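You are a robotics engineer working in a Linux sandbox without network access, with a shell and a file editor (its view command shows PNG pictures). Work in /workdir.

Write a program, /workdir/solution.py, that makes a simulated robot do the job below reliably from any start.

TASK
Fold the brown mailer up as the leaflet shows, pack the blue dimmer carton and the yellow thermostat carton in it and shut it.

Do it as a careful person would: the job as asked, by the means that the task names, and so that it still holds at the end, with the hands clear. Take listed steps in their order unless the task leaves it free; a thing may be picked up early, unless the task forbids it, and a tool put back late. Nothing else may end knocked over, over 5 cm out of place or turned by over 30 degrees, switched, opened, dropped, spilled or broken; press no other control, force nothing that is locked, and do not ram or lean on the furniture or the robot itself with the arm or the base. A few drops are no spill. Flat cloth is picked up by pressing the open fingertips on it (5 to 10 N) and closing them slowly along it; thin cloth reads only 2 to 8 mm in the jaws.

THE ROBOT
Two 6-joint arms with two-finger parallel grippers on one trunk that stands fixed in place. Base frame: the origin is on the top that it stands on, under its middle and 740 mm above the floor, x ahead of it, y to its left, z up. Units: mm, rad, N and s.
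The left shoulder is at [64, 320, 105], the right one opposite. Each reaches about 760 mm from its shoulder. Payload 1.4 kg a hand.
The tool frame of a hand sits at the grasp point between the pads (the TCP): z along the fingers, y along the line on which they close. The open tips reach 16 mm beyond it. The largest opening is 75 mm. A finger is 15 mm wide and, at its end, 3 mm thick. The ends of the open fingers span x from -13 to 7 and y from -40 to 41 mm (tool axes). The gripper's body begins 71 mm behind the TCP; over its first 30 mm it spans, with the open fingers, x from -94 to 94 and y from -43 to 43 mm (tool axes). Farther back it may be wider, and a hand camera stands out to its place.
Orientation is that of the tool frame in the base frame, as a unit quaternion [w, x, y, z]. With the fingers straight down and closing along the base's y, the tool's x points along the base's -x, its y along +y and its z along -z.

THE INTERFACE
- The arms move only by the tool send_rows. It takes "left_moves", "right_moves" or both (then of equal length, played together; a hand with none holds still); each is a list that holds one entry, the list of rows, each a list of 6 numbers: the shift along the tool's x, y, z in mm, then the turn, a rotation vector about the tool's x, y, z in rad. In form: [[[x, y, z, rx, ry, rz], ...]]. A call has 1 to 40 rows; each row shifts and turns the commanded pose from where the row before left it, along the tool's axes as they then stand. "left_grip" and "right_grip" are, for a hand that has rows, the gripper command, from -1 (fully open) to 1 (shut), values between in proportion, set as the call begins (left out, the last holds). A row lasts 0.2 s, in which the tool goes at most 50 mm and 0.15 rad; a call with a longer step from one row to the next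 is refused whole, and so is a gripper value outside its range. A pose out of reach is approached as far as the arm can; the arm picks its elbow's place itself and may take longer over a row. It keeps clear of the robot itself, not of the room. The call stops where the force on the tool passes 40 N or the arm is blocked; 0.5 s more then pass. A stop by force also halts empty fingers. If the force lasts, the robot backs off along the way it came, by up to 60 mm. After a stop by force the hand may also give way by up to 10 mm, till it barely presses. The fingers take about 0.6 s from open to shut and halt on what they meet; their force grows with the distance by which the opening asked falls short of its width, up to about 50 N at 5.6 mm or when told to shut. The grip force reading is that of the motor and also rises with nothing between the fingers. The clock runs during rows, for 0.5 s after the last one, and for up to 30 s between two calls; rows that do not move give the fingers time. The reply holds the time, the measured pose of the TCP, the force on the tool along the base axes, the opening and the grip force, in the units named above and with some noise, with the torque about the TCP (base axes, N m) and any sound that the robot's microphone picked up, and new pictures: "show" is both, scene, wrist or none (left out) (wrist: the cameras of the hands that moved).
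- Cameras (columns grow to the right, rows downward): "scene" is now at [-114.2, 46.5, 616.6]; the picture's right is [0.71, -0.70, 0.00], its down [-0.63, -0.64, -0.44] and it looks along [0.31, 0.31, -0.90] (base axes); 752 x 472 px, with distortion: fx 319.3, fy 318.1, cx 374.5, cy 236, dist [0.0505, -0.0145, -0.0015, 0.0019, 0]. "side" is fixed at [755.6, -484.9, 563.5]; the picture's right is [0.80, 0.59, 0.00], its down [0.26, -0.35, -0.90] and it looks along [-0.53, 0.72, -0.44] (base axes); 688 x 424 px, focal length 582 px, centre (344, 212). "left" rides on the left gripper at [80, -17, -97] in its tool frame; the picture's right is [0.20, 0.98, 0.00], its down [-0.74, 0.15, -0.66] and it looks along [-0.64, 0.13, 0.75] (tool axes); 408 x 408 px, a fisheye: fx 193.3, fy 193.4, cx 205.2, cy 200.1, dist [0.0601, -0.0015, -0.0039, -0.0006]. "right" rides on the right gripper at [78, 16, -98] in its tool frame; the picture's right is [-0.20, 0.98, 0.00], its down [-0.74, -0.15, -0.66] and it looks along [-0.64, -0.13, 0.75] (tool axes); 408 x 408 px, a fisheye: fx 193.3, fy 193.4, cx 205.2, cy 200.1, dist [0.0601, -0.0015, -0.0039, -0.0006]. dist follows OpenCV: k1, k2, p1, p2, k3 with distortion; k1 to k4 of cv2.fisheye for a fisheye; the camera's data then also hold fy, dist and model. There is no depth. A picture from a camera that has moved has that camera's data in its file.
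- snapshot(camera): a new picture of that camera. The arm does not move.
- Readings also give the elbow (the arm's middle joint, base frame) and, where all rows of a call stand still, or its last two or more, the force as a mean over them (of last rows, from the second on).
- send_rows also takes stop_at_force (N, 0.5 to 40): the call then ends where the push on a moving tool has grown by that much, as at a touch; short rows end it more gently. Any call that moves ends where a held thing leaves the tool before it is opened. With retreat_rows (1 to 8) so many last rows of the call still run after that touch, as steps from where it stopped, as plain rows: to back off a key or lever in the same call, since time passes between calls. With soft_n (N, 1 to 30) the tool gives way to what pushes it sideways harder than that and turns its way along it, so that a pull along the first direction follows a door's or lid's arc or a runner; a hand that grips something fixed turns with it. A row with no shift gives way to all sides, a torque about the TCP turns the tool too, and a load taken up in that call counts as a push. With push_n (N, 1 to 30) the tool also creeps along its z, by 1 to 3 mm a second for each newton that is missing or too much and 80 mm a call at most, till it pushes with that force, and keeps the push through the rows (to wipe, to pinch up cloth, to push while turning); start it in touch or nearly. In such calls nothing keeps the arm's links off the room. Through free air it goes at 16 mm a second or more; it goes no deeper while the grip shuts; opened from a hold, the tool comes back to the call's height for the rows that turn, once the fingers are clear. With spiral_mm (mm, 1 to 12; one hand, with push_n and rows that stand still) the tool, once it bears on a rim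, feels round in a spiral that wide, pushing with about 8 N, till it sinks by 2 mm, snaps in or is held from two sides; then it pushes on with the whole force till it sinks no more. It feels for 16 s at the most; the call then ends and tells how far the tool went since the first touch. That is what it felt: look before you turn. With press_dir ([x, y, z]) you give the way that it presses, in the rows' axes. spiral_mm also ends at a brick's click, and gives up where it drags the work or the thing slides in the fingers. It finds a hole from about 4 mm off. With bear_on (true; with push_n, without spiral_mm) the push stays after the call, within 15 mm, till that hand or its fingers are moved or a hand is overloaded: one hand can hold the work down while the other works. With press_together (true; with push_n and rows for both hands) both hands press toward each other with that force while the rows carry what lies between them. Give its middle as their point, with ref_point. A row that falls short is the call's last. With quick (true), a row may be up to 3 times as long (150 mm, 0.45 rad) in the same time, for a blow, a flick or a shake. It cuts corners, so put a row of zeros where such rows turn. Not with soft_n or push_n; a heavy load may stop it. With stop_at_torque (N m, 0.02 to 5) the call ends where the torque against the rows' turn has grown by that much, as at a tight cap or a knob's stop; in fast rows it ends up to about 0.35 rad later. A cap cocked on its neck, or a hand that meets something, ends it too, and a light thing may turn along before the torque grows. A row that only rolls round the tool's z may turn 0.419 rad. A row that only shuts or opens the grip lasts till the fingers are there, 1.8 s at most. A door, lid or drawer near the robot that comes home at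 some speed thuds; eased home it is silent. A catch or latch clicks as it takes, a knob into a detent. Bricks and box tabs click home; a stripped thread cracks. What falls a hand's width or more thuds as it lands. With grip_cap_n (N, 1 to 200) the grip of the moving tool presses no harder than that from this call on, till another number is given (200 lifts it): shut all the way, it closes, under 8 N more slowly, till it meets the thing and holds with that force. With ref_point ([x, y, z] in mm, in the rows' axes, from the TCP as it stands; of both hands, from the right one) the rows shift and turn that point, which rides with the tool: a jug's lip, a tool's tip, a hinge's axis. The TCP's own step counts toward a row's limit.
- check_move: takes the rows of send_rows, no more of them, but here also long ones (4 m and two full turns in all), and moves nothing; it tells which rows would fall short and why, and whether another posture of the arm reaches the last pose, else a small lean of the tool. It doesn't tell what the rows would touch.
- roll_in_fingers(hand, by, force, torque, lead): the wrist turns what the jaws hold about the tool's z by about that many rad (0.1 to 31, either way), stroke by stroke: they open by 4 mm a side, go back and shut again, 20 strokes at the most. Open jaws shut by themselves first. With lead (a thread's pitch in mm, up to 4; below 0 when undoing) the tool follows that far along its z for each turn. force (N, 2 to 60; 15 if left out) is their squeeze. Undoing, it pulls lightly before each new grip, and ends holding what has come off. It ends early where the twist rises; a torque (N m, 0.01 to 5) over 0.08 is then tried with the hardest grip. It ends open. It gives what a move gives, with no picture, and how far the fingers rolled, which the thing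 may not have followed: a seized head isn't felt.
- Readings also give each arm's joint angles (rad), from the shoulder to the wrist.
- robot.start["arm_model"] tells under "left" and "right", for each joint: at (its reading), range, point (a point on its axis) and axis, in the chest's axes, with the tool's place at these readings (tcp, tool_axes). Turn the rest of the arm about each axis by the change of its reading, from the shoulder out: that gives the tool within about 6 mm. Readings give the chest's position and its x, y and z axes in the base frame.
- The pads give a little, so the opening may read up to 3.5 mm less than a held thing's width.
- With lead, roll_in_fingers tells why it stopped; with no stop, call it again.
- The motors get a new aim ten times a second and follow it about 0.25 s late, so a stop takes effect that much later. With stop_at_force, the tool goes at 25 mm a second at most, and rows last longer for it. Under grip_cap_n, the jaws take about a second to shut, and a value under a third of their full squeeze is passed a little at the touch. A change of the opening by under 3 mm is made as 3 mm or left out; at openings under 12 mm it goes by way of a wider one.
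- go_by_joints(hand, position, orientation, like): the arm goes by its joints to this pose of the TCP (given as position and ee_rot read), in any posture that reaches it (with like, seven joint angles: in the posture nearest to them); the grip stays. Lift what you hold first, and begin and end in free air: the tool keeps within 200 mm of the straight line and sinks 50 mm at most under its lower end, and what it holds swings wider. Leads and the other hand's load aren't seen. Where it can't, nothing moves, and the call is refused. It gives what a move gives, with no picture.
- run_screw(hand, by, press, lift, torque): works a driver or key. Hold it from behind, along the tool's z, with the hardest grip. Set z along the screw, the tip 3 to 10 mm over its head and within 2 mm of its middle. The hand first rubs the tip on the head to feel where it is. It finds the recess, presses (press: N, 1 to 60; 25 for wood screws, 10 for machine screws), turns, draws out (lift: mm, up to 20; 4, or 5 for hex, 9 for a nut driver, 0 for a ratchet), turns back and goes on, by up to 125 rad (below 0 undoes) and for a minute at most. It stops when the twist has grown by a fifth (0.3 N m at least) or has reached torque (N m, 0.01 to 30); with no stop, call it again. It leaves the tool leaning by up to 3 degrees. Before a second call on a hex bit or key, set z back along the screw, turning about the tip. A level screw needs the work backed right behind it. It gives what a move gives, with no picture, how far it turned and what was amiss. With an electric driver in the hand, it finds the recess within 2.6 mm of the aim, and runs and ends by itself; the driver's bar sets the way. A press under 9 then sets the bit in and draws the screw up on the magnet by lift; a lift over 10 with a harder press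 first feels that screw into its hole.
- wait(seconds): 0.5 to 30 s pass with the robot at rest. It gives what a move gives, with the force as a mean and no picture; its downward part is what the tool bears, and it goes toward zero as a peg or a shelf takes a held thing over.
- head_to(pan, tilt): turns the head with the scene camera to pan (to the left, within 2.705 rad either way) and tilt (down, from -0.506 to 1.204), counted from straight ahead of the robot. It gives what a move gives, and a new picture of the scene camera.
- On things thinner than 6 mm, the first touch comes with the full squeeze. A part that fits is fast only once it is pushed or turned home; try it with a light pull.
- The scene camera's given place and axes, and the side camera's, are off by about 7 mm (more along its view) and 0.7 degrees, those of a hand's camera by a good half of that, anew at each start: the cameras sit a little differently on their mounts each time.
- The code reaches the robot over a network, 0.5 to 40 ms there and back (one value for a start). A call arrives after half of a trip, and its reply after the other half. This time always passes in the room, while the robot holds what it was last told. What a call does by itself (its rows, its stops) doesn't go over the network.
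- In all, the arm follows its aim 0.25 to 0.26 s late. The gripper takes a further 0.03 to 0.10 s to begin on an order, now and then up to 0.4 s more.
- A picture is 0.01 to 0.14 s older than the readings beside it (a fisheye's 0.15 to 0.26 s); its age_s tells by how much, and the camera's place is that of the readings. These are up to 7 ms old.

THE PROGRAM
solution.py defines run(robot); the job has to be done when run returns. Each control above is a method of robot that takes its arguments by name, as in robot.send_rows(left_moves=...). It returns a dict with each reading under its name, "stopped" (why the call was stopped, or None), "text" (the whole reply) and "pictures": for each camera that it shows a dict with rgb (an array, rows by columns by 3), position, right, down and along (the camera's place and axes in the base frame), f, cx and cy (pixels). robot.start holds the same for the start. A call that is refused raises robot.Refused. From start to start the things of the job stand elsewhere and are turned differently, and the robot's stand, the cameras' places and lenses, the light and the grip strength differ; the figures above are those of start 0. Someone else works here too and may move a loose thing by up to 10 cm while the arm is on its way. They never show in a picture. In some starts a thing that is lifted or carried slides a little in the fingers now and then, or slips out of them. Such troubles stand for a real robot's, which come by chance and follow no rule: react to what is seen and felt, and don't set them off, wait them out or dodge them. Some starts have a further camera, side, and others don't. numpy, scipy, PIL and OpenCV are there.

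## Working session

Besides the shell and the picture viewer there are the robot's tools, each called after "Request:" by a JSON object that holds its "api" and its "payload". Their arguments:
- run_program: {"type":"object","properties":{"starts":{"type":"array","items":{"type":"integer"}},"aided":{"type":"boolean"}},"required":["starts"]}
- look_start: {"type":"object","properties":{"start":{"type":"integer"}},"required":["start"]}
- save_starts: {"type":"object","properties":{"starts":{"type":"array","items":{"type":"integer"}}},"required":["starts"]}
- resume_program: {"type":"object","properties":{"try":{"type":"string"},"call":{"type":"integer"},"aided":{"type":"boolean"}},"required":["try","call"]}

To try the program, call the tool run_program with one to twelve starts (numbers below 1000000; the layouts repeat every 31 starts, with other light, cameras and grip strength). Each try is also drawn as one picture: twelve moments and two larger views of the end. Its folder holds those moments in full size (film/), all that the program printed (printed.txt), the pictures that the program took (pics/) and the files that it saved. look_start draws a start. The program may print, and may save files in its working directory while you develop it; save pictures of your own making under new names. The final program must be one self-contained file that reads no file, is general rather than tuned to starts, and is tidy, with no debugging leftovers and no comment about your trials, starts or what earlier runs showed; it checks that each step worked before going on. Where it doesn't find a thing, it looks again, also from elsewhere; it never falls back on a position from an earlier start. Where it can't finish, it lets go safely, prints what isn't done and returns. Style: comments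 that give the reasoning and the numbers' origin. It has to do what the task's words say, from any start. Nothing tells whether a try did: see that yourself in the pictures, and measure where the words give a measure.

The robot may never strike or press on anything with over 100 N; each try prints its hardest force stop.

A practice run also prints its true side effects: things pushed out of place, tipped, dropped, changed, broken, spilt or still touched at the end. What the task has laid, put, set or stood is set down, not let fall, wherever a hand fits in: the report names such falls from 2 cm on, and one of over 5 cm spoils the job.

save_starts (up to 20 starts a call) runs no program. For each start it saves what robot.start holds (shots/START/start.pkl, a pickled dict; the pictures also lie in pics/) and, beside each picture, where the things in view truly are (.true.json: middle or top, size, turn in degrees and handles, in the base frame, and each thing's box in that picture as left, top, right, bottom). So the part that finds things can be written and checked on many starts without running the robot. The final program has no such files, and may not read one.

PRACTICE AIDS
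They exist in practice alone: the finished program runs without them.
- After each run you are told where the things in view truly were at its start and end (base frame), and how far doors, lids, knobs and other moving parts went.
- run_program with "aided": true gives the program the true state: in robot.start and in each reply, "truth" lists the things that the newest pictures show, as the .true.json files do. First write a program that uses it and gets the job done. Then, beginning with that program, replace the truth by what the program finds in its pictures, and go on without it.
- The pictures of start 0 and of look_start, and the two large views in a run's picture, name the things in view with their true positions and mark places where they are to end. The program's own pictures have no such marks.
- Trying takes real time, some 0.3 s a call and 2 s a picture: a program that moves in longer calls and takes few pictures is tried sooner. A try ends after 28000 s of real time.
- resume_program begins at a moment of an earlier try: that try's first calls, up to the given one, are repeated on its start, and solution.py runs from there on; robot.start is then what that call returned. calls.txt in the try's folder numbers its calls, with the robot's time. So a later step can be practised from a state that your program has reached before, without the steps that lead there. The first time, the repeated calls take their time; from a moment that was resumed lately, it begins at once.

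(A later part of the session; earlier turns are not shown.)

View /workdir/tmp/m0.png

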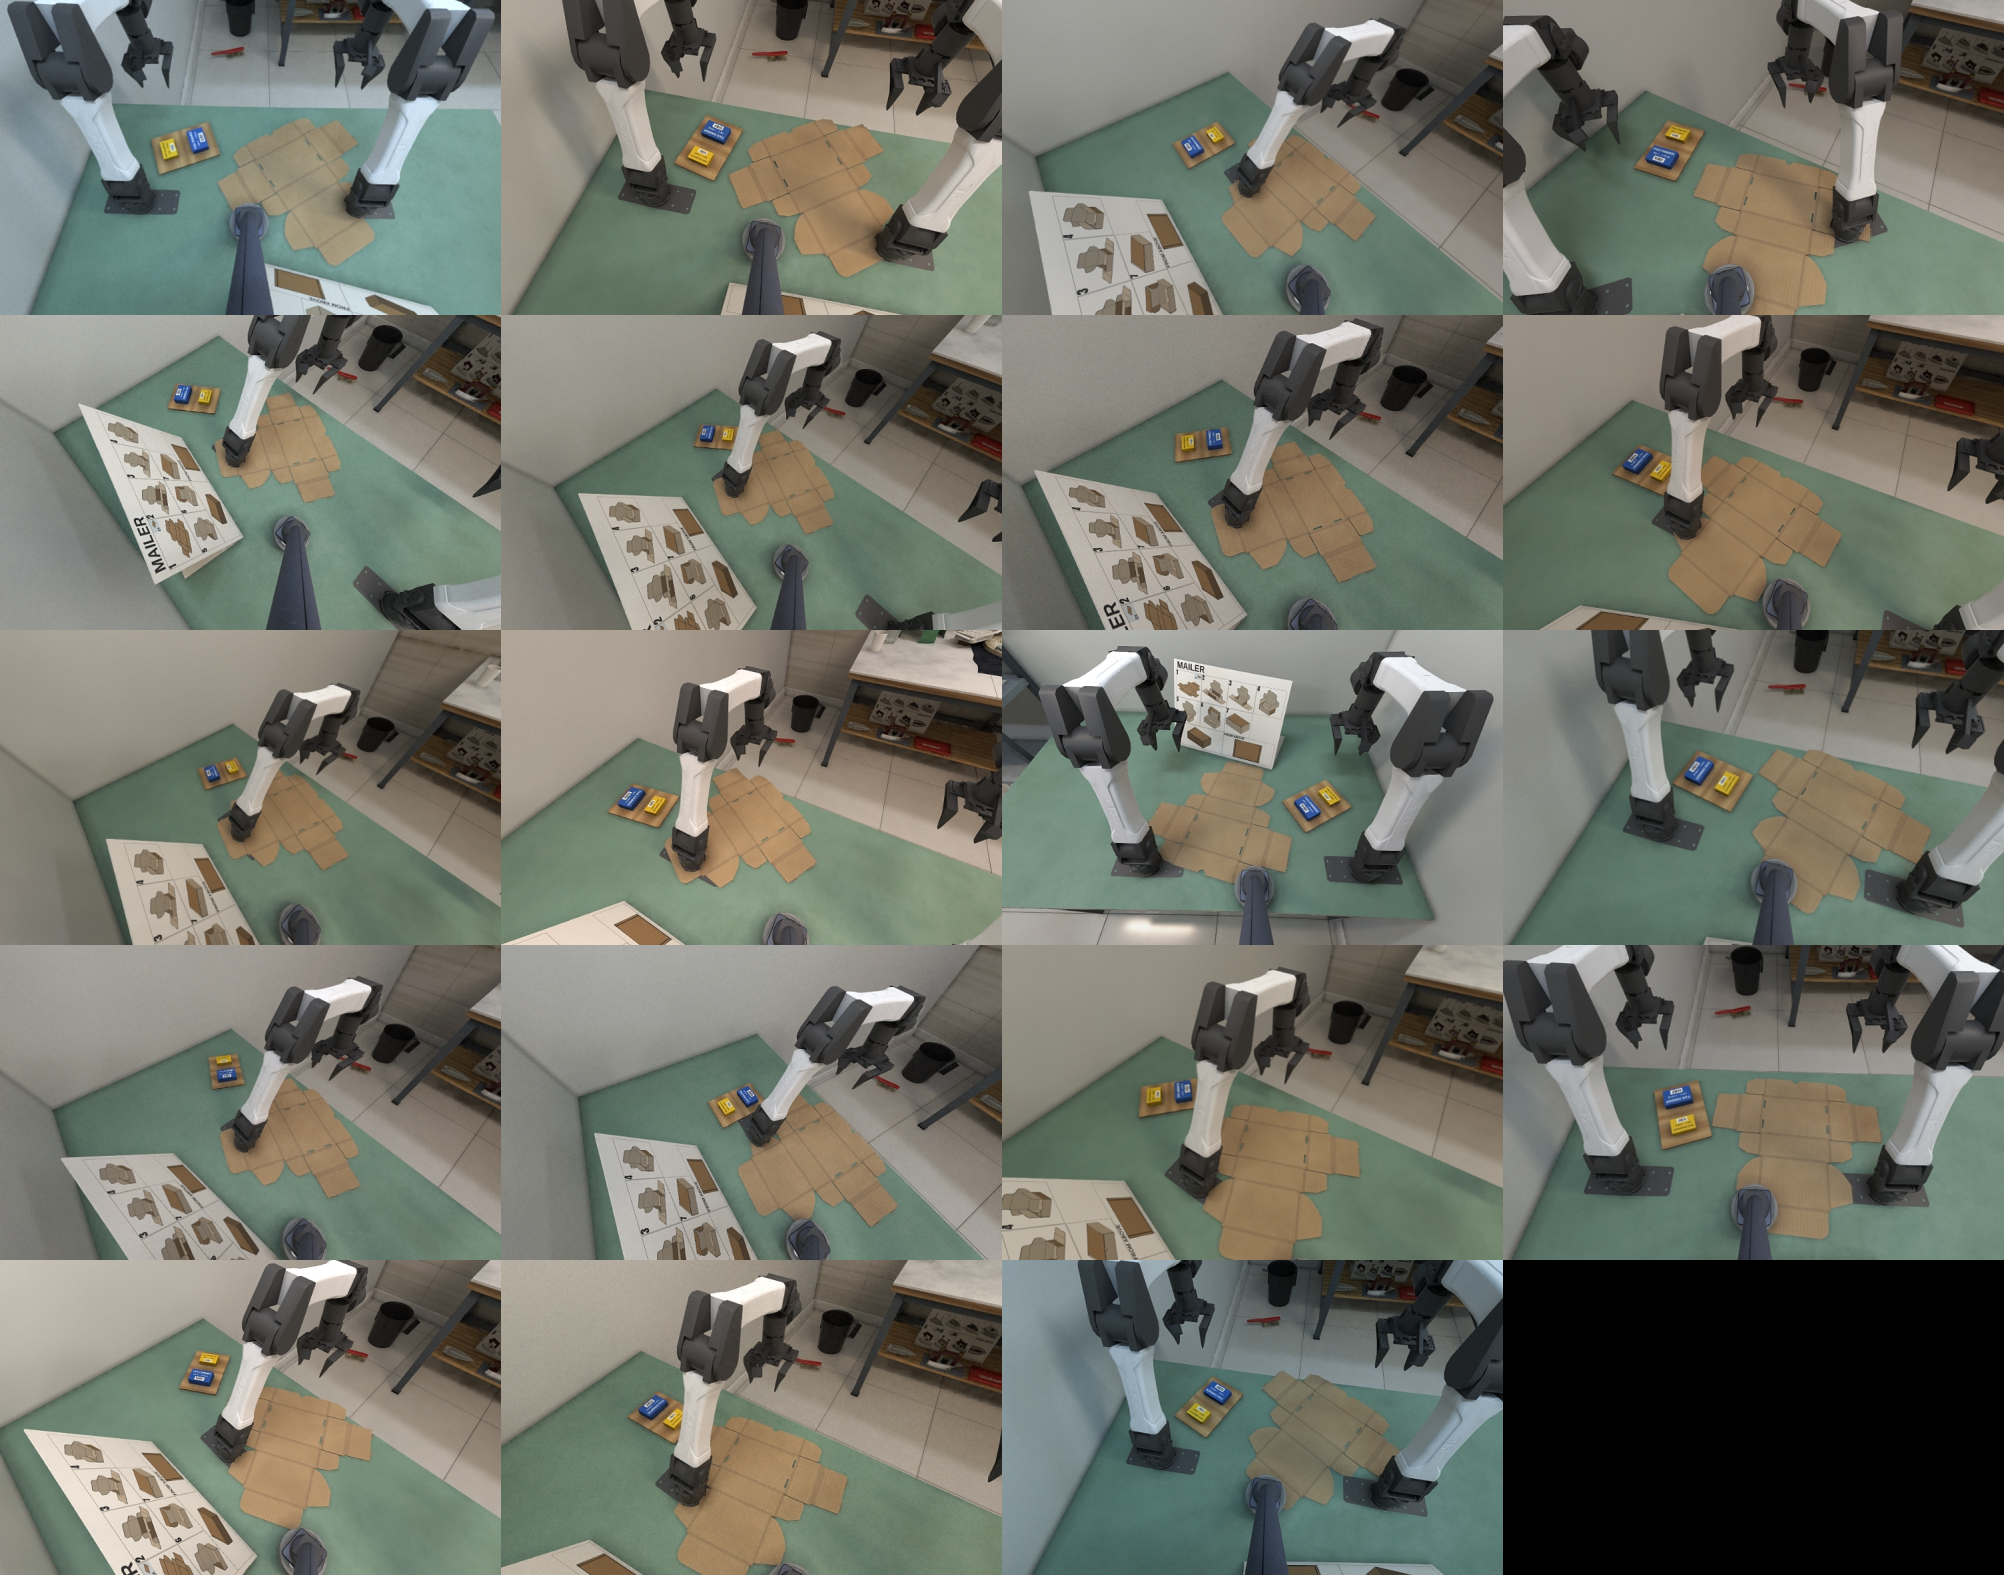

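```bash
cd /workdir; cat > tmp/tab.py <<'E'
import json,pickle,numpy as np,glob
for s in range(31):
    T={}
    for f in glob.glob(f'shots/{s}/pics/*.true.json'):
        for t in json.load(open(f))['things']: T[t['name']]=t
    d=pickle.load(open(f'shots/{s}/start.pkl','rb'))
    m=T['brown mailer']
    ins=T['brown mailer inside']
    g=lambda n:(T[n]['centre'][:2],T[n]['size'],T[n]['yaw']) if n in T else None
    print(s,m['centre'],m['size'],m['yaw'],'B',g('blue dimmer carton'),'Y',g('yellow thermostat carton'),len(d['pictures']), d['arm_model']['left']['point'][0], len(T))
names=set()
for f in glob.glob(f'shots/*/pics/*.true.json'):
    for t in json.load(open(f))['things']: names.add(t['name'])
print(names)
E
python3 tmp/tab.py;  python3 -c "
import cv2,numpy as np
im=cv2.imread('shots/2/pics/000_scene.png')
cv2.imwrite('tmp/a.png',cv2.resize(im[20:220,100:380],None,fx=5,fy=5,interpolation=cv2.INTER_CUBIC))
im=cv2.imread('shots/16/pics/000_scene.png')
cv2.imwrite('tmp/b.png',cv2.resize(np.rot90(im[120:420,100:380],-1),None,fx=4,fy=4,interpolation=cv2.INTER_CUBIC))
"
```

```text
0 [206.0, 159.0, 2.0] [186.0, 118.0, 3.0] 79.0 B ([198.0, 539.0], [75.0, 50.0, 22.0], -170.0) Y ([213.0, 451.0], [62.0, 42.0, 18.0], -170.0) 4 [60.0, 300.0, -40.9] 16
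1 [220.0, 180.0, 2.0] [186.0, 118.0, 3.0] 104.0 B ([233.0, 598.0], [75.0, 50.0, 22.0], 142.0) Y ([177.0, 527.0], [62.0, 42.0, 18.0], 142.0) 4 [60.0, 300.0, -40.9] 16
2 [145.0, -9.0, 2.0] [186.0, 118.0, 3.0] -97.0 B ([310.0, -353.0], [75.0, 50.0, 22.0], 162.0) Y ([282.0, -438.0], [62.0, 42.0, 18.0], 162.0) 4 [60.0, 300.0, -40.9] 16
3 [200.0, -86.0, 2.0] [186.0, 118.0, 3.0] 121.0 B ([177.0, 238.0], [75.0, 50.0, 22.0], -86.0) Y ([267.0, 244.0], [62.0, 42.0, 18.0], -86.0) 4 [60.0, 300.0, -40.9] 16
4 [177.0, -83.0, 2.0] [186.0, 118.0, 3.0] 110.0 B ([276.0, 244.0], [75.0, 50.0, 22.0], 122.0) Y ([200.0, 197.0], [62.0, 42.0, 18.0], 122.0) 4 [60.0, 300.0, -40.9] 16
5 [211.0, 176.0, 2.0] [186.0, 118.0, 3.0] 97.0 B ([249.0, 595.0], [75.0, 50.0, 22.0], 123.0) Y ([173.0, 546.0], [62.0, 42.0, 18.0], 123.0) 4 [60.0, 300.0, -40.9] 16
6 [277.0, 204.0, 2.0] [186.0, 118.0, 3.0] 112.0 B ([164.0, 552.0], [75.0, 50.0, 22.0], 72.0) Y ([78.0, 579.0], [62.0, 42.0, 18.0], 72.0) 4 [60.0, 300.0, -40.9] 16
7 [251.0, 238.0, 2.0] [186.0, 118.0, 3.0] 75.0 B ([264.0, 589.0], [75.0, 50.0, 22.0], 120.0) Y ([186.0, 544.0], [62.0, 42.0, 18.0], 120.0) 4 [60.0, 300.0, -40.9] 16
8 [219.0, 135.0, 2.0] [186.0, 118.0, 3.0] 94.0 B ([252.0, 468.0], [75.0, 50.0, 22.0], 48.0) Y ([185.0, 528.0], [62.0, 42.0, 18.0], 48.0) 4 [60.0, 300.0, -40.9] 14
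9 [236.0, 184.0, 2.0] [186.0, 118.0, 3.0] 98.0 B ([89.0, 546.0], [75.0, 50.0, 22.0], -162.0) Y ([116.0, 460.0], [62.0, 42.0, 18.0], -162.0) 4 [60.0, 300.0, -40.9] 16
10 [235.0, 169.0, 2.0] [186.0, 118.0, 3.0] 83.0 B ([28.0, 545.0], [75.0, 50.0, 22.0], -61.0) Y ([106.0, 589.0], [62.0, 42.0, 18.0], -61.0) 4 [60.0, 300.0, -40.9] 16
11 [239.0, 215.0, 2.0] [186.0, 118.0, 3.0] 95.0 B ([122.0, 601.0], [75.0, 50.0, 22.0], 165.0) Y ([98.0, 514.0], [62.0, 42.0, 18.0], 165.0) 4 [60.0, 300.0, -40.9] 16
12 [190.0, -124.0, 2.0] [186.0, 118.0, 3.0] 121.0 B ([252.0, 165.0], [75.0, 50.0, 22.0], 22.0) Y ([218.0, 248.0], [62.0, 42.0, 18.0], 22.0) 4 [60.0, 300.0, -40.9] 16
13 [244.0, -86.0, 2.0] [186.0, 118.0, 3.0] 125.0 B ([277.0, 197.0], [75.0, 50.0, 22.0], 77.0) Y ([189.0, 216.0], [62.0, 42.0, 18.0], 77.0) 4 [60.0, 300.0, -40.9] 16
14 [229.0, 222.0, 2.0] [186.0, 118.0, 3.0] 94.0 B ([-5.0, 542.0], [75.0, 50.0, 22.0], -92.0) Y ([84.0, 539.0], [62.0, 42.0, 18.0], -92.0) 4 [60.0, 300.0, -40.9] 16
15 [178.0, -177.0, 2.0] [186.0, 118.0, 3.0] 59.0 B ([385.0, 104.0], [75.0, 50.0, 22.0], -125.0) Y ([458.0, 52.0], [62.0, 42.0, 18.0], -125.0) 4 [60.0, 300.0, -40.9] 16
16 [268.0, 198.0, 2.0] [186.0, 118.0, 3.0] 60.0 B ([99.0, 649.0], [75.0, 50.0, 22.0], -142.0) Y ([155.0, 578.0], [62.0, 42.0, 18.0], -142.0) 4 [60.0, 300.0, -40.9] 16
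17 [255.0, 191.0, 2.0] [186.0, 118.0, 3.0] 64.0 B ([159.0, 570.0], [75.0, 50.0, 22.0], -142.0) Y ([215.0, 500.0], [62.0, 42.0, 18.0], -142.0) 4 [60.0, 300.0, -40.9] 16
18 [258.0, 191.0, 2.0] [186.0, 118.0, 3.0] 67.0 B ([192.0, 568.0], [75.0, 50.0, 22.0], 57.0) Y ([117.0, 618.0], [62.0, 42.0, 18.0], 57.0) 4 [60.0, 300.0, -40.9] 16
19 [212.0, 154.0, 2.0] [186.0, 118.0, 3.0] 80.0 B ([168.0, 557.0], [75.0, 50.0, 22.0], -178.0) Y ([171.0, 467.0], [62.0, 42.0, 18.0], -178.0) 4 [60.0, 300.0, -40.9] 16
20 [279.0, 241.0, 2.0] [186.0, 118.0, 3.0] 75.0 B ([138.0, 589.0], [75.0, 50.0, 22.0], -108.0) Y ([224.0, 561.0], [62.0, 42.0, 18.0], -108.0) 4 [60.0, 300.0, -40.9] 16
21 [280.0, 204.0, 2.0] [186.0, 118.0, 3.0] 60.0 B ([136.0, 603.0], [75.0, 50.0, 22.0], -171.0) Y ([150.0, 514.0], [62.0, 42.0, 18.0], -171.0) 4 [60.0, 300.0, -40.9] 16
22 [154.0, 117.0, 2.0] [186.0, 118.0, 3.0] -105.0 B ([244.0, -169.0], [75.0, 50.0, 22.0], -150.0) Y ([290.0, -246.0], [62.0, 42.0, 18.0], -150.0) 4 [60.0, 300.0, -40.9] 16
23 [261.0, -120.0, 2.0] [186.0, 118.0, 3.0] 70.0 B ([240.0, 269.0], [75.0, 50.0, 22.0], 167.0) Y ([220.0, 181.0], [62.0, 42.0, 18.0], 167.0) 4 [60.0, 300.0, -40.9] 16
24 [263.0, 214.0, 2.0] [186.0, 118.0, 3.0] 70.0 B ([185.0, 575.0], [75.0, 50.0, 22.0], -28.0) Y ([226.0, 655.0], [62.0, 42.0, 18.0], -28.0) 4 [60.0, 300.0, -40.9] 16
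25 [231.0, 165.0, 2.0] [186.0, 118.0, 3.0] 88.0 B ([104.0, 461.0], [75.0, 50.0, 22.0], 91.0) Y ([14.0, 459.0], [62.0, 42.0, 18.0], 91.0) 4 [60.0, 300.0, -40.9] 16
26 [261.0, 207.0, 2.0] [186.0, 118.0, 3.0] 111.0 B ([260.0, 544.0], [75.0, 50.0, 22.0], 46.0) Y ([196.0, 606.0], [62.0, 42.0, 18.0], 46.0) 4 [60.0, 300.0, -40.9] 16
27 [246.0, -106.0, 2.0] [186.0, 118.0, 3.0] 86.0 B ([287.0, 223.0], [75.0, 50.0, 22.0], 109.0) Y ([202.0, 194.0], [62.0, 42.0, 18.0], 109.0) 4 [60.0, 300.0, -40.9] 16
28 [263.0, 229.0, 2.0] [186.0, 118.0, 3.0] 116.0 B ([173.0, 569.0], [75.0, 50.0, 22.0], -57.0) Y ([249.0, 617.0], [62.0, 42.0, 18.0], -57.0) 4 [60.0, 300.0, -40.9] 16
29 [228.0, 201.0, 2.0] [186.0, 118.0, 3.0] 98.0 B ([208.0, 576.0], [75.0, 50.0, 22.0], -180.0) Y ([208.0, 486.0], [62.0, 42.0, 18.0], -180.0) 4 [60.0, 300.0, -40.9] 16
30 [260.0, -157.0, 2.0] [186.0, 118.0, 3.0] 57.0 B ([289.0, 195.0], [75.0, 50.0, 22.0], 65.0) Y ([207.0, 234.0], [62.0, 42.0, 18.0], 65.0) 4 [60.0, 300.0, -40.9] 16
{'brown mailer right front ear', 'brown mailer right inner wall', 'mailer leaflet', 'brown mailer lid', 'blue dimmer carton', 'brown mailer left back ear', 'order board', 'brown mailer left outer wall', 'brown mailer', 'brown mailer tuck flap', 'brown mailer left wall top', 'brown mailer right lid wing', 'brown mailer left inner wall', 'brown mailer right back ear', 'brown mailer front wall', 'brown mailer right outer wall', 'brown mailer left front ear', 'left module board', 'brown mailer back wall', 'yellow thermostat carton', 'white switch module', 'brown mailer inside', 'brown mailer right wall top', 'brown mailer left lid wing'}
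```

View /workdir/tmp/a.png

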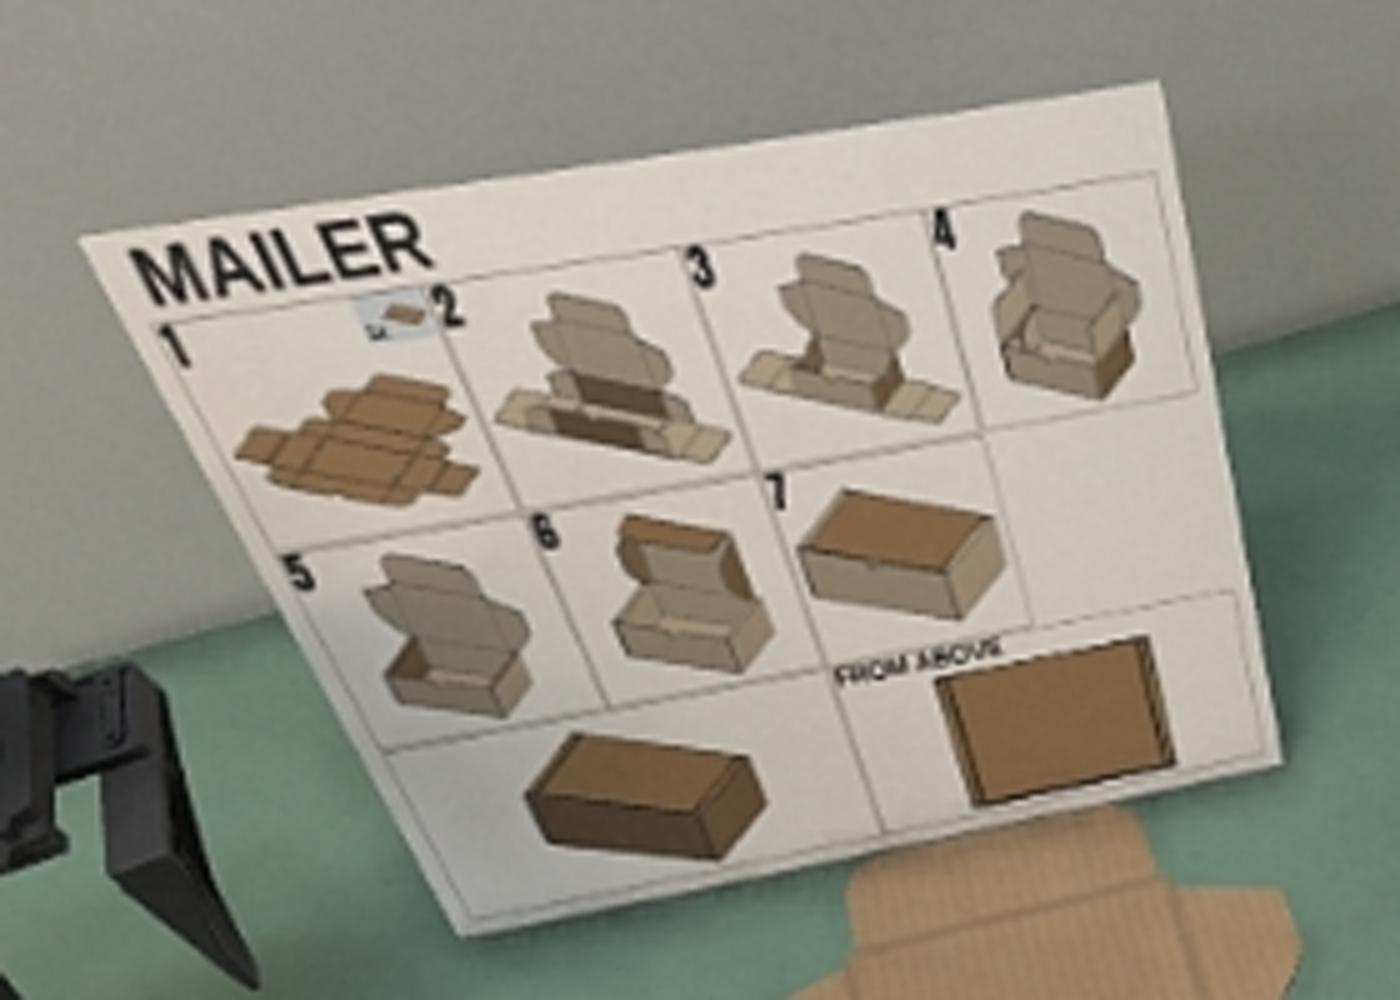

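```bash
cd /workdir; cat > tmp/geo.py <<'E'
import json,pickle,numpy as np,glob,collections
A=collections.defaultdict(list)
other={}
for s in range(31):
    T={}
    for f in glob.glob(f'shots/{s}/pics/*.true.json'):
        for t in json.load(open(f))['things']: T[t['name']]=t
    m=T['brown mailer']
    a=np.radians(m['yaw'])
    if 'brown mailer right inner wall' in T and 'brown mailer left inner wall' in T:
        v=np.array(T['brown mailer right inner wall']['handles'][0])-T['brown mailer left inner wall']['handles'][0]
        a=np.arctan2(v[1],v[0])
    R=np.array([[np.cos(a),-np.sin(a),0],[np.sin(a),np.cos(a),0],[0,0,1]])
    c=np.array(m['centre'])*[1,1,0]
    for n,t in T.items():
        if n.startswith('brown mailer'):
            for k in ['centre','pivot','top']:
                if k in t: A[n,k].append(R.T@(np.array(t[k])-c))
            if 'handles' in t: A[n,'handles'].append(R.T@(np.array(t['handles'][0])-c))
            if 'axis' in t: A[n,'axis'].append(R.T@np.array(t['axis']))
            if 'shut_open' in t: A[n,'so'].append(t['shut_open'])
        elif 'carton' not in n and n!='order board':
            print(s,n,t['centre'],t.get('size'),t.get('yaw'),'in mailer frame',np.round(R.T@(np.array(t['centre'])-c)))
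for k in sorted(A): print(k,len(A[k]),np.round(np.mean(A[k],0),1),np.round(np.std(A[k],0),1))
E
python3 tmp/geo.py
```

```text
2 mailer leaflet [540.0, -6.0, 133.0] [420.0, 193.0, 265.0] -98.0 in mailer frame [-49. 392. 133.]
2 left module board [338.0, 262.0, -217.0] [270.0, 170.0, 6.0] -90.0 in mailer frame [-292.  160. -217.]
2 white switch module [288.0, 378.0, -200.0] [22.0, 45.0, 28.0] -90.0 in mailer frame [-401.   97. -200.]
22 mailer leaflet [569.0, 110.0, 133.0] [420.0, 193.0, 265.0] -108.0 in mailer frame [-101.  403.  133.]
('brown mailer', 'centre') 31 [0. 0. 2.] [0. 0. 0.]
('brown mailer back wall', 'axis') 28 [ 1. -0.  0.] [0. 0. 0.]
('brown mailer back wall', 'centre') 28 [ 0.  90.8  2. ] [0.4 0.5 0. ]
('brown mailer back wall', 'pivot') 28 [ 0.1 58.9  2. ] [0.4 0.5 0. ]
('brown mailer back wall', 'so') 28 [90.  0.] [0. 0.]
('brown mailer front wall', 'axis') 27 [-1.  0.  0.] [0. 0. 0.]
('brown mailer front wall', 'centre') 27 [ -0.1 -90.2   2. ] [0.5 0.4 0. ]
('brown mailer front wall', 'pivot') 27 [ -0. -59.   2.] [0.5 0.4 0. ]
('brown mailer front wall', 'so') 27 [90.  0.] [0. 0.]
('brown mailer inside', 'top') 31 [0. 4. 3.] [0.4 0.3 0. ]
('brown mailer left back ear', 'axis') 21 [0. 1. 0.] [0. 0. 0.]
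('brown mailer left back ear', 'centre') 21 [-116.1   89.3    2. ] [0.6 0.4 0. ]
('brown mailer left back ear', 'handles') 21 [-136.7   85.3    2. ] [0.5 0.5 0. ]
('brown mailer left back ear', 'pivot') 21 [-89.8  91.3   2. ] [0.5 0.3 0. ]
('brown mailer left back ear', 'so') 21 [90.  0.] [0. 0.]
('brown mailer left front ear', 'axis') 30 [0. 1. 0.] [0. 0. 0.]
('brown mailer left front ear', 'centre') 30 [-116.2  -89.1    2. ] [0.5 0.5 0. ]
('brown mailer left front ear', 'handles') 30 [-137.   -85.2    2. ] [0.5 0.5 0. ]
('brown mailer left front ear', 'pivot') 30 [-90.  -91.1   2. ] [0.4 0.4 0. ]
('brown mailer left front ear', 'so') 30 [90.  0.] [0. 0.]
('brown mailer left inner wall', 'axis') 24 [0. 1. 0.] [0. 0. 0.]
('brown mailer left inner wall', 'centre') 24 [-194.2   -0.     2. ] [0.4 0.4 0. ]
('brown mailer left inner wall', 'handles') 24 [-2.173e+02  2.000e-01  2.000e+00] [0.4 0.3 0. ]
('brown mailer left inner wall', 'pivot') 24 [-163.1    0.     2. ] [0.5 0.4 0. ]
('brown mailer left inner wall', 'so') 24 [90.  0.] [0. 0.]
('brown mailer left lid wing', 'axis') 6 [0. 1. 0.] [0. 0. 0.]
('brown mailer left lid wing', 'centre') 6 [-105.6  180.     2. ] [0.4 0.2 0. ]
('brown mailer left lid wing', 'handles') 6 [-128.1  192.1    2. ] [0.4 0.5 0. ]
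('brown mailer left lid wing', 'pivot') 6 [-82.  177.6   2. ] [0.5 0.1 0. ]
('brown mailer left lid wing', 'so') 6 [90.  0.] [0. 0.]
('brown mailer left outer wall', 'axis') 31 [0. 1. 0.] [0. 0. 0.]
('brown mailer left outer wall', 'centre') 31 [-125.1    0.2    2. ] [0.4 0.5 0. ]
('brown mailer left outer wall', 'pivot') 31 [-93.4   0.1   2. ] [0.5 0.4 0. ]
('brown mailer left outer wall', 'so') 31 [90.  0.] [0. 0.]
('brown mailer left wall top', 'axis') 27 [0. 1. 0.] [0. 0. 0.]
('brown mailer left wall top', 'centre') 27 [-159.9    0.2    2. ] [0.5 0.6 0. ]
('brown mailer left wall top', 'pivot') 27 [-1.563e+02  1.000e-01  2.000e+00] [0.4 0.6 0. ]
('brown mailer left wall top', 'so') 27 [90.  0.] [0. 0.]
('brown mailer lid', 'axis') 10 [ 1. -0.  0.] [0. 0. 0.]
('brown mailer lid', 'centre') 10 [  0.  179.5   2. ] [0.7 0.5 0. ]
('brown mailer lid', 'pivot') 10 [-1.00e-01  1.22e+02  2.00e+00] [0.5 0.3 0. ]
('brown mailer lid', 'so') 10 [90.  0.] [0. 0.]
('brown mailer right back ear', 'axis') 22 [-0. -1.  0.] [0. 0. 0.]
('brown mailer right back ear', 'centre') 22 [116.3  89.1   2. ] [0.6 0.5 0. ]
('brown mailer right back ear', 'handles') 22 [137.   85.2   2. ] [0.4 0.5 0. ]
('brown mailer right back ear', 'pivot') 22 [90.  91.2  2. ] [0.4 0.5 0. ]
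('brown mailer right back ear', 'so') 22 [90.  0.] [0. 0.]
('brown mailer right front ear', 'axis') 28 [-0. -1.  0.] [0. 0. 0.]
('brown mailer right front ear', 'centre') 28 [116.  -89.1   2. ] [0.4 0.5 0. ]
('brown mailer right front ear', 'handles') 28 [136.8 -85.3   2. ] [0.4 0.6 0. ]
('brown mailer right front ear', 'pivot') 28 [ 89.9 -91.3   2. ] [0.5 0.5 0. ]
('brown mailer right front ear', 'so') 28 [90.  0.] [0. 0.]
('brown mailer right inner wall', 'axis') 29 [-0. -1.  0.] [0. 0. 0.]
('brown mailer right inner wall', 'centre') 29 [194.1  -0.    2. ] [0.4 0.6 0. ]
('brown mailer right inner wall', 'handles') 29 [217.4  -0.    2. ] [0.4 0.6 0. ]
('brown mailer right inner wall', 'pivot') 29 [163.1   0.    2. ] [0.5 0.5 0. ]
('brown mailer right inner wall', 'so') 29 [90.  0.] [0. 0.]
('brown mailer right lid wing', 'axis') 11 [-0. -1.  0.] [0. 0. 0.]
('brown mailer right lid wing', 'centre') 11 [105.5 180.    2. ] [0.6 0.6 0. ]
('brown mailer right lid wing', 'handles') 11 [128.1 191.9   2. ] [0.7 0.6 0. ]
('brown mailer right lid wing', 'pivot') 11 [ 82.3 177.5   2. ] [0.7 0.7 0. ]
('brown mailer right lid wing', 'so') 11 [90.  0.] [0. 0.]
('brown mailer right outer wall', 'axis') 26 [-0. -1.  0.] [0. 0. 0.]
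('brown mailer right outer wall', 'centre') 26 [ 1.249e+02 -1.000e-01  2.000e+00] [0.4 0.5 0. ]
('brown mailer right outer wall', 'pivot') 26 [93.3 -0.   2. ] [0.3 0.5 0. ]
('brown mailer right outer wall', 'so') 26 [90.  0.] [0. 0.]
('brown mailer right wall top', 'axis') 27 [-0. -1.  0.] [0. 0. 0.]
('brown mailer right wall top', 'centre') 27 [ 1.599e+02 -1.000e-01  2.000e+00] [0.5 0.6 0. ]
('brown mailer right wall top', 'pivot') 27 [156.2  -0.2   2. ] [0.4 0.5 0. ]
('brown mailer right wall top', 'so') 27 [90.  0.] [0. 0.]
('brown mailer tuck flap', 'axis') 2 [ 1. -0.  0.] [0. 0. 0.]
('brown mailer tuck flap', 'centre') 2 [ -0.7 264.3   2. ] [0.4 0.4 0. ]
('brown mailer tuck flap', 'handles') 2 [ -0.5 284.7   2. ] [0.1 0.2 0. ]
('brown mailer tuck flap', 'pivot') 2 [ -0.9 236.2   2. ] [0.2 0.4 0. ]
('brown mailer tuck flap', 'so') 2 [90.  0.] [0. 0.]
```

Request:
{"api": "look_start", "payload": {"start": 22}}

```text
t: 0.0
left_position: [397.6, 296.3, 130.7]
left_ee_rot: [-0.01, 0.0, 1.0, -0.003]
left_wrist_force: [1.0, 0.2, -0.1]
left_moment: [0.01, 0.02, 0.0]
left_gripper_width: 75.0
left_gripper_force: 0.0
left_joint angles: [0.007, 0.454, 0.0, 1.246, 1.461, 1.566, 0.009]
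left_elbow: [196.2, 299.0, 341.9]
right_position: [396.9, -296.5, 126.5]
right_ee_rot: [-0.017, 0.001, 1.0, 0.003]
right_wrist_force: [0.7, 0.2, 1.0]
right_moment: [0.02, 0.02, 0.0]
right_gripper_width: 75.0
right_gripper_force: 0.0
right_joint angles: [0.007, 0.461, 0.0, 1.257, 1.456, 1.566, 0.007]
right_elbow: [197.0, -298.9, 341.9]
chest position: [-0.1, -0.0, 105.0]
chest axes: [[1.0, 0.0, 0.0], [0.0, 1.0, 0.0], [0.0, 0.0, 1.0]]
head pan, tilt: [0.035, 0.976]
pictures: runs/003_start22/pics/000_scene.png, runs/003_start22/pics/000_right.png, runs/003_start22/pics/000_left.png, runs/003_start22/pics/000_side.png
```

View /workdir/runs/003_start22/pics/000_scene.png

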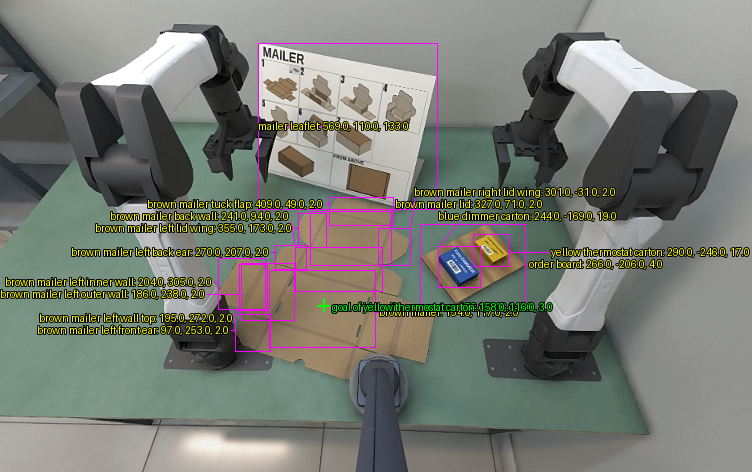

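```bash
cd /workdir; python3 -c "
import cv2,numpy as np
ims=[cv2.imread(f'shots/{i}/pics/000_side.png') for i in [1,2,3,4,7,22]]
cv2.imwrite(f'tmp/m0.png',np.vstack([np.hstack(ims[r*2:r*2+2]) for r in range(3)]))
"
```

```text
(no output)
```

View /workdir/tmp/m0.png

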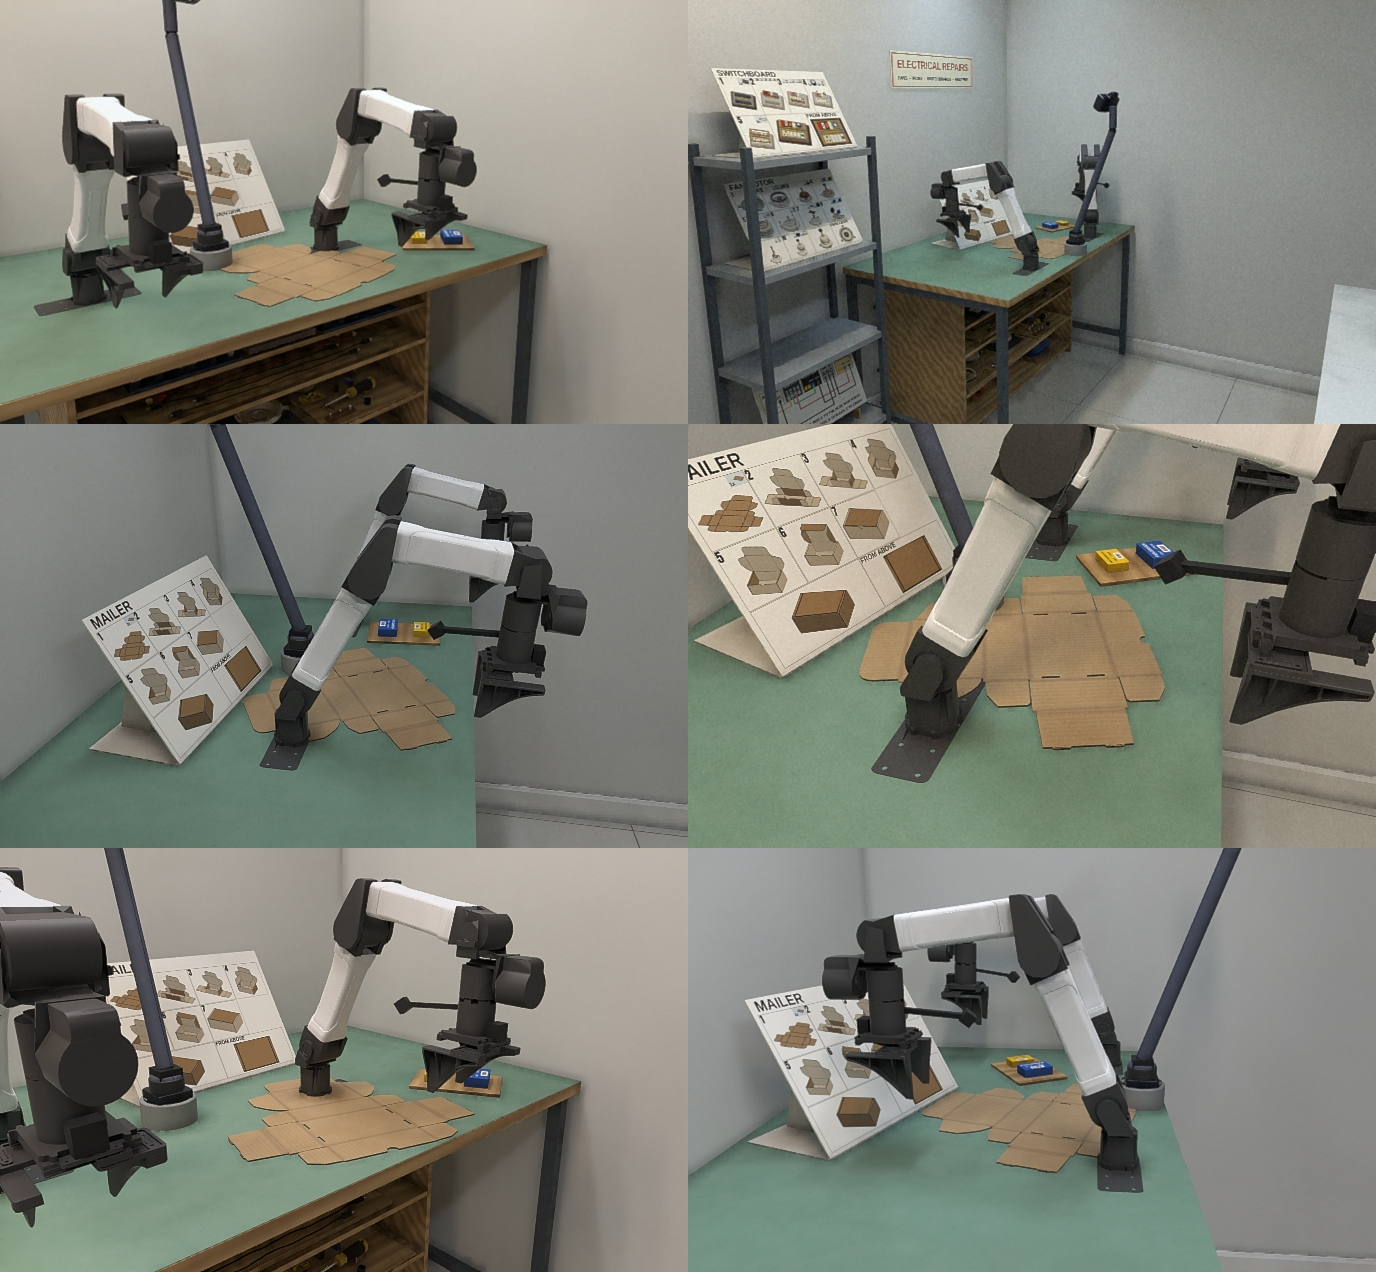

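```bash
mkdir -p /workdir/dev && cd /workdir && cat > dev/kin.py <<'E'
import numpy as np, pickle
from scipy.spatial.transform import Rotation as Rot
class Kin:
    def __init__(s,m,chest=(0,0,105.)):
        i=[0,1,3,4,5,6]
        s.q0=np.array(m['at'])[i]; s.rng=np.array(m['range'])[i]
        s.pt=np.array(m['point'])[i]+chest; s.ax=np.array(m['axis'])[i]; s.ax/=np.linalg.norm(s.ax,axis=1)[:,None]
        s.tcp=np.array(m['tcp'])+chest; s.R=Rot.from_matrix(np.array(m['tool_axes']).T).as_matrix()
    def fk(s,q,full=False):
        R=np.eye(3);t=np.zeros(3);P=[];A=[]
        for k in range(6):
            P.append(R@s.pt[k]+t);A.append(R@s.ax[k])
            r=Rot.from_rotvec(s.ax[k]*(q[k]-s.q0[k])).as_matrix()
            t=t+R@(s.pt[k]-r@s.pt[k]);R=R@r
        if full: return R@s.tcp+t,R@s.R,np.array(P),np.array(A)
        return R@s.tcp+t,R@s.R
if __name__=='__main__':
    np.set_printoptions(precision=2,suppress=True)
    for st in (0,5,27):
      d=pickle.load(open(f'shots/{st}/start.pkl','rb'))
      for h in('left','right'):
        k=Kin(d['arm_model'][h])
        p,R,P,A=k.fk(np.array([0,0,0,0,np.pi/2,0]),True)
        print(h,p,'\n',R.round(3).tolist(),'\n',P.round(1).tolist(),'\n',A.round(3).tolist())
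E
python3 dev/kin.py
```

```text
left [ 63.82 299.92 854.3 ] 
 [[1.0, -0.0, -0.0], [0.0, 1.0, -0.0], [0.0, 0.0, 1.0]] 
 [[60.0, 300.0, 64.1], [80.0, 299.9, 105.0], [80.0, 300.0, 369.0], [19.9, 300.0, 614.0], [-19.7, 300.0, 688.0], [19.8, 300.0, 723.3]] 
 [[0.0, 0.0, -1.0], [0.0, 1.0, 0.0], [0.0, 1.0, 0.0], [0.0, 1.0, 0.0], [-1.0, 0.0, -0.0], [0.0, 0.0, -1.0]]
right [  64.04 -300.04  854.28] 
 [[1.0, -0.0, -0.0], [0.0, 1.0, 0.0], [0.0, -0.0, 1.0]] 
 [[60.0, -300.0, 64.1], [80.0, -299.9, 105.0], [80.0, -300.0, 369.1], [20.1, -300.0, 614.0], [-19.5, -300.0, 687.9], [20.0, -300.0, 723.3]] 
 [[0.0, 0.0, 1.0], [-0.0, 1.0, 0.0], [-0.0, 1.0, 0.0], [-0.0, 1.0, 0.0], [1.0, 0.0, 0.0], [-0.0, 0.0, 1.0]]
left [ 63.95 300.02 854.23] 
 [[1.0, 0.0, -0.0], [-0.0, 1.0, -0.0], [0.0, 0.0, 1.0]] 
 [[60.0, 300.0, 64.1], [80.0, 299.9, 105.0], [80.0, 300.0, 369.0], [20.0, 300.0, 614.0], [-19.6, 300.0, 687.9], [19.9, 300.1, 723.2]] 
 [[0.0, 0.0, -1.0], [0.0, 1.0, 0.0], [0.0, 1.0, 0.0], [0.0, 1.0, -0.0], [-1.0, 0.0, -0.0], [0.0, 0.0, -1.0]]
right [  64.11 -300.    854.24] 
 [[1.0, -0.0, 0.0], [0.0, 1.0, 0.0], [-0.0, -0.0, 1.0]] 
 [[60.0, -300.0, 64.1], [80.0, -299.9, 105.0], [80.0, -300.0, 369.0], [20.1, -300.0, 614.0], [-19.4, -300.0, 688.0], [20.1, -300.0, 723.3]] 
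 [[0.0, 0.0, 1.0], [-0.0, 1.0, 0.0], [-0.0, 1.0, -0.0], [-0.0, 1.0, -0.0], [1.0, 0.0, -0.0], [0.0, 0.0, 1.0]]
left [ 63.9  299.99 854.28] 
 [[1.0, -0.0, -0.0], [0.0, 1.0, 0.0], [0.0, -0.0, 1.0]] 
 [[60.0, 300.0, 64.1], [80.0, 300.0, 105.0], [80.0, 300.0, 369.0], [19.9, 300.0, 614.0], [-19.6, 300.0, 688.0], [19.9, 300.0, 723.3]] 
 [[0.0, 0.0, -1.0], [-0.0, 1.0, 0.0], [-0.0, 1.0, 0.0], [-0.0, 1.0, 0.0], [-1.0, -0.0, -0.0], [0.0, -0.0, -1.0]]
right [  64.05 -300.01  854.4 ] 
 [[1.0, 0.0, -0.0], [-0.0, 1.0, -0.0], [0.0, 0.0, 1.0]] 
 [[60.0, -300.0, 64.1], [80.0, -300.0, 105.0], [80.0, -299.9, 369.1], [20.0, -300.0, 614.1], [-19.5, -300.0, 688.1], [20.1, -300.0, 723.4]] 
 [[0.0, 0.0, 1.0], [0.0, 1.0, 0.0], [0.0, 1.0, -0.0], [0.0, 1.0, -0.0], [1.0, -0.0, 0.0], [0.0, 0.0, 1.0]]
```

```bash
cd /workdir && cat > solution.py <<'E'
import numpy as np, pickle, time, os
from scipy.spatial.transform import Rotation as Rot
def show(tag,r):
    print('---',tag); print(r['text']); print({k:v for k,v in r.items() if k not in('text','pictures','truth') and not k.startswith(('left_','right_','chest','arm_'))})
def run(robot):
    print([a for a in dir(robot) if not a.startswith('_')])
    show('start',robot.start)
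    r=robot.head_to(pan=0.0,tilt=1.1); show('head',r)
    r=robot.send_rows(left_moves=[[[0,0,0,0,0,0]]*2],left_grip=1); show('zero',r)
    r=robot.send_rows(left_moves=[[[0,0,0,0,0,0]]*2]); show('zero',r)
    r=robot.check_move(left_moves=[[[0,-200,0,0,0,0],[0,0,-300,0,0,0],[0,-700,0,0,0,0]]]); print(r)
    r=robot.send_rows(left_moves=[[[20,-40,0,0,0,0]]*6]); show('move',r)
    r=robot.wait(seconds=1); show('wait',r)
    r=robot.send_rows(left_moves=[[[0,0,10,0,0,0]]*5],show='both'); show('down',r)
    print(r['truth'])
    r=robot.send_rows(left_moves=[[[0,0,5,0,0,0]]*20],stop_at_force=6); show('touch',r)
    r=robot.send_rows(left_moves=[[[0,0,0,0,0,0]]*3]); show('zero',r)
    print(r.get('truth'))
    r=robot.snapshot(camera='left'); print(r.keys()); print(r['text'])
    r=robot.snapshot(camera='scene'); print(r.keys())
    r=robot.snapshot(camera='side'); print(r.keys())
E
```

```text
(no output)
```

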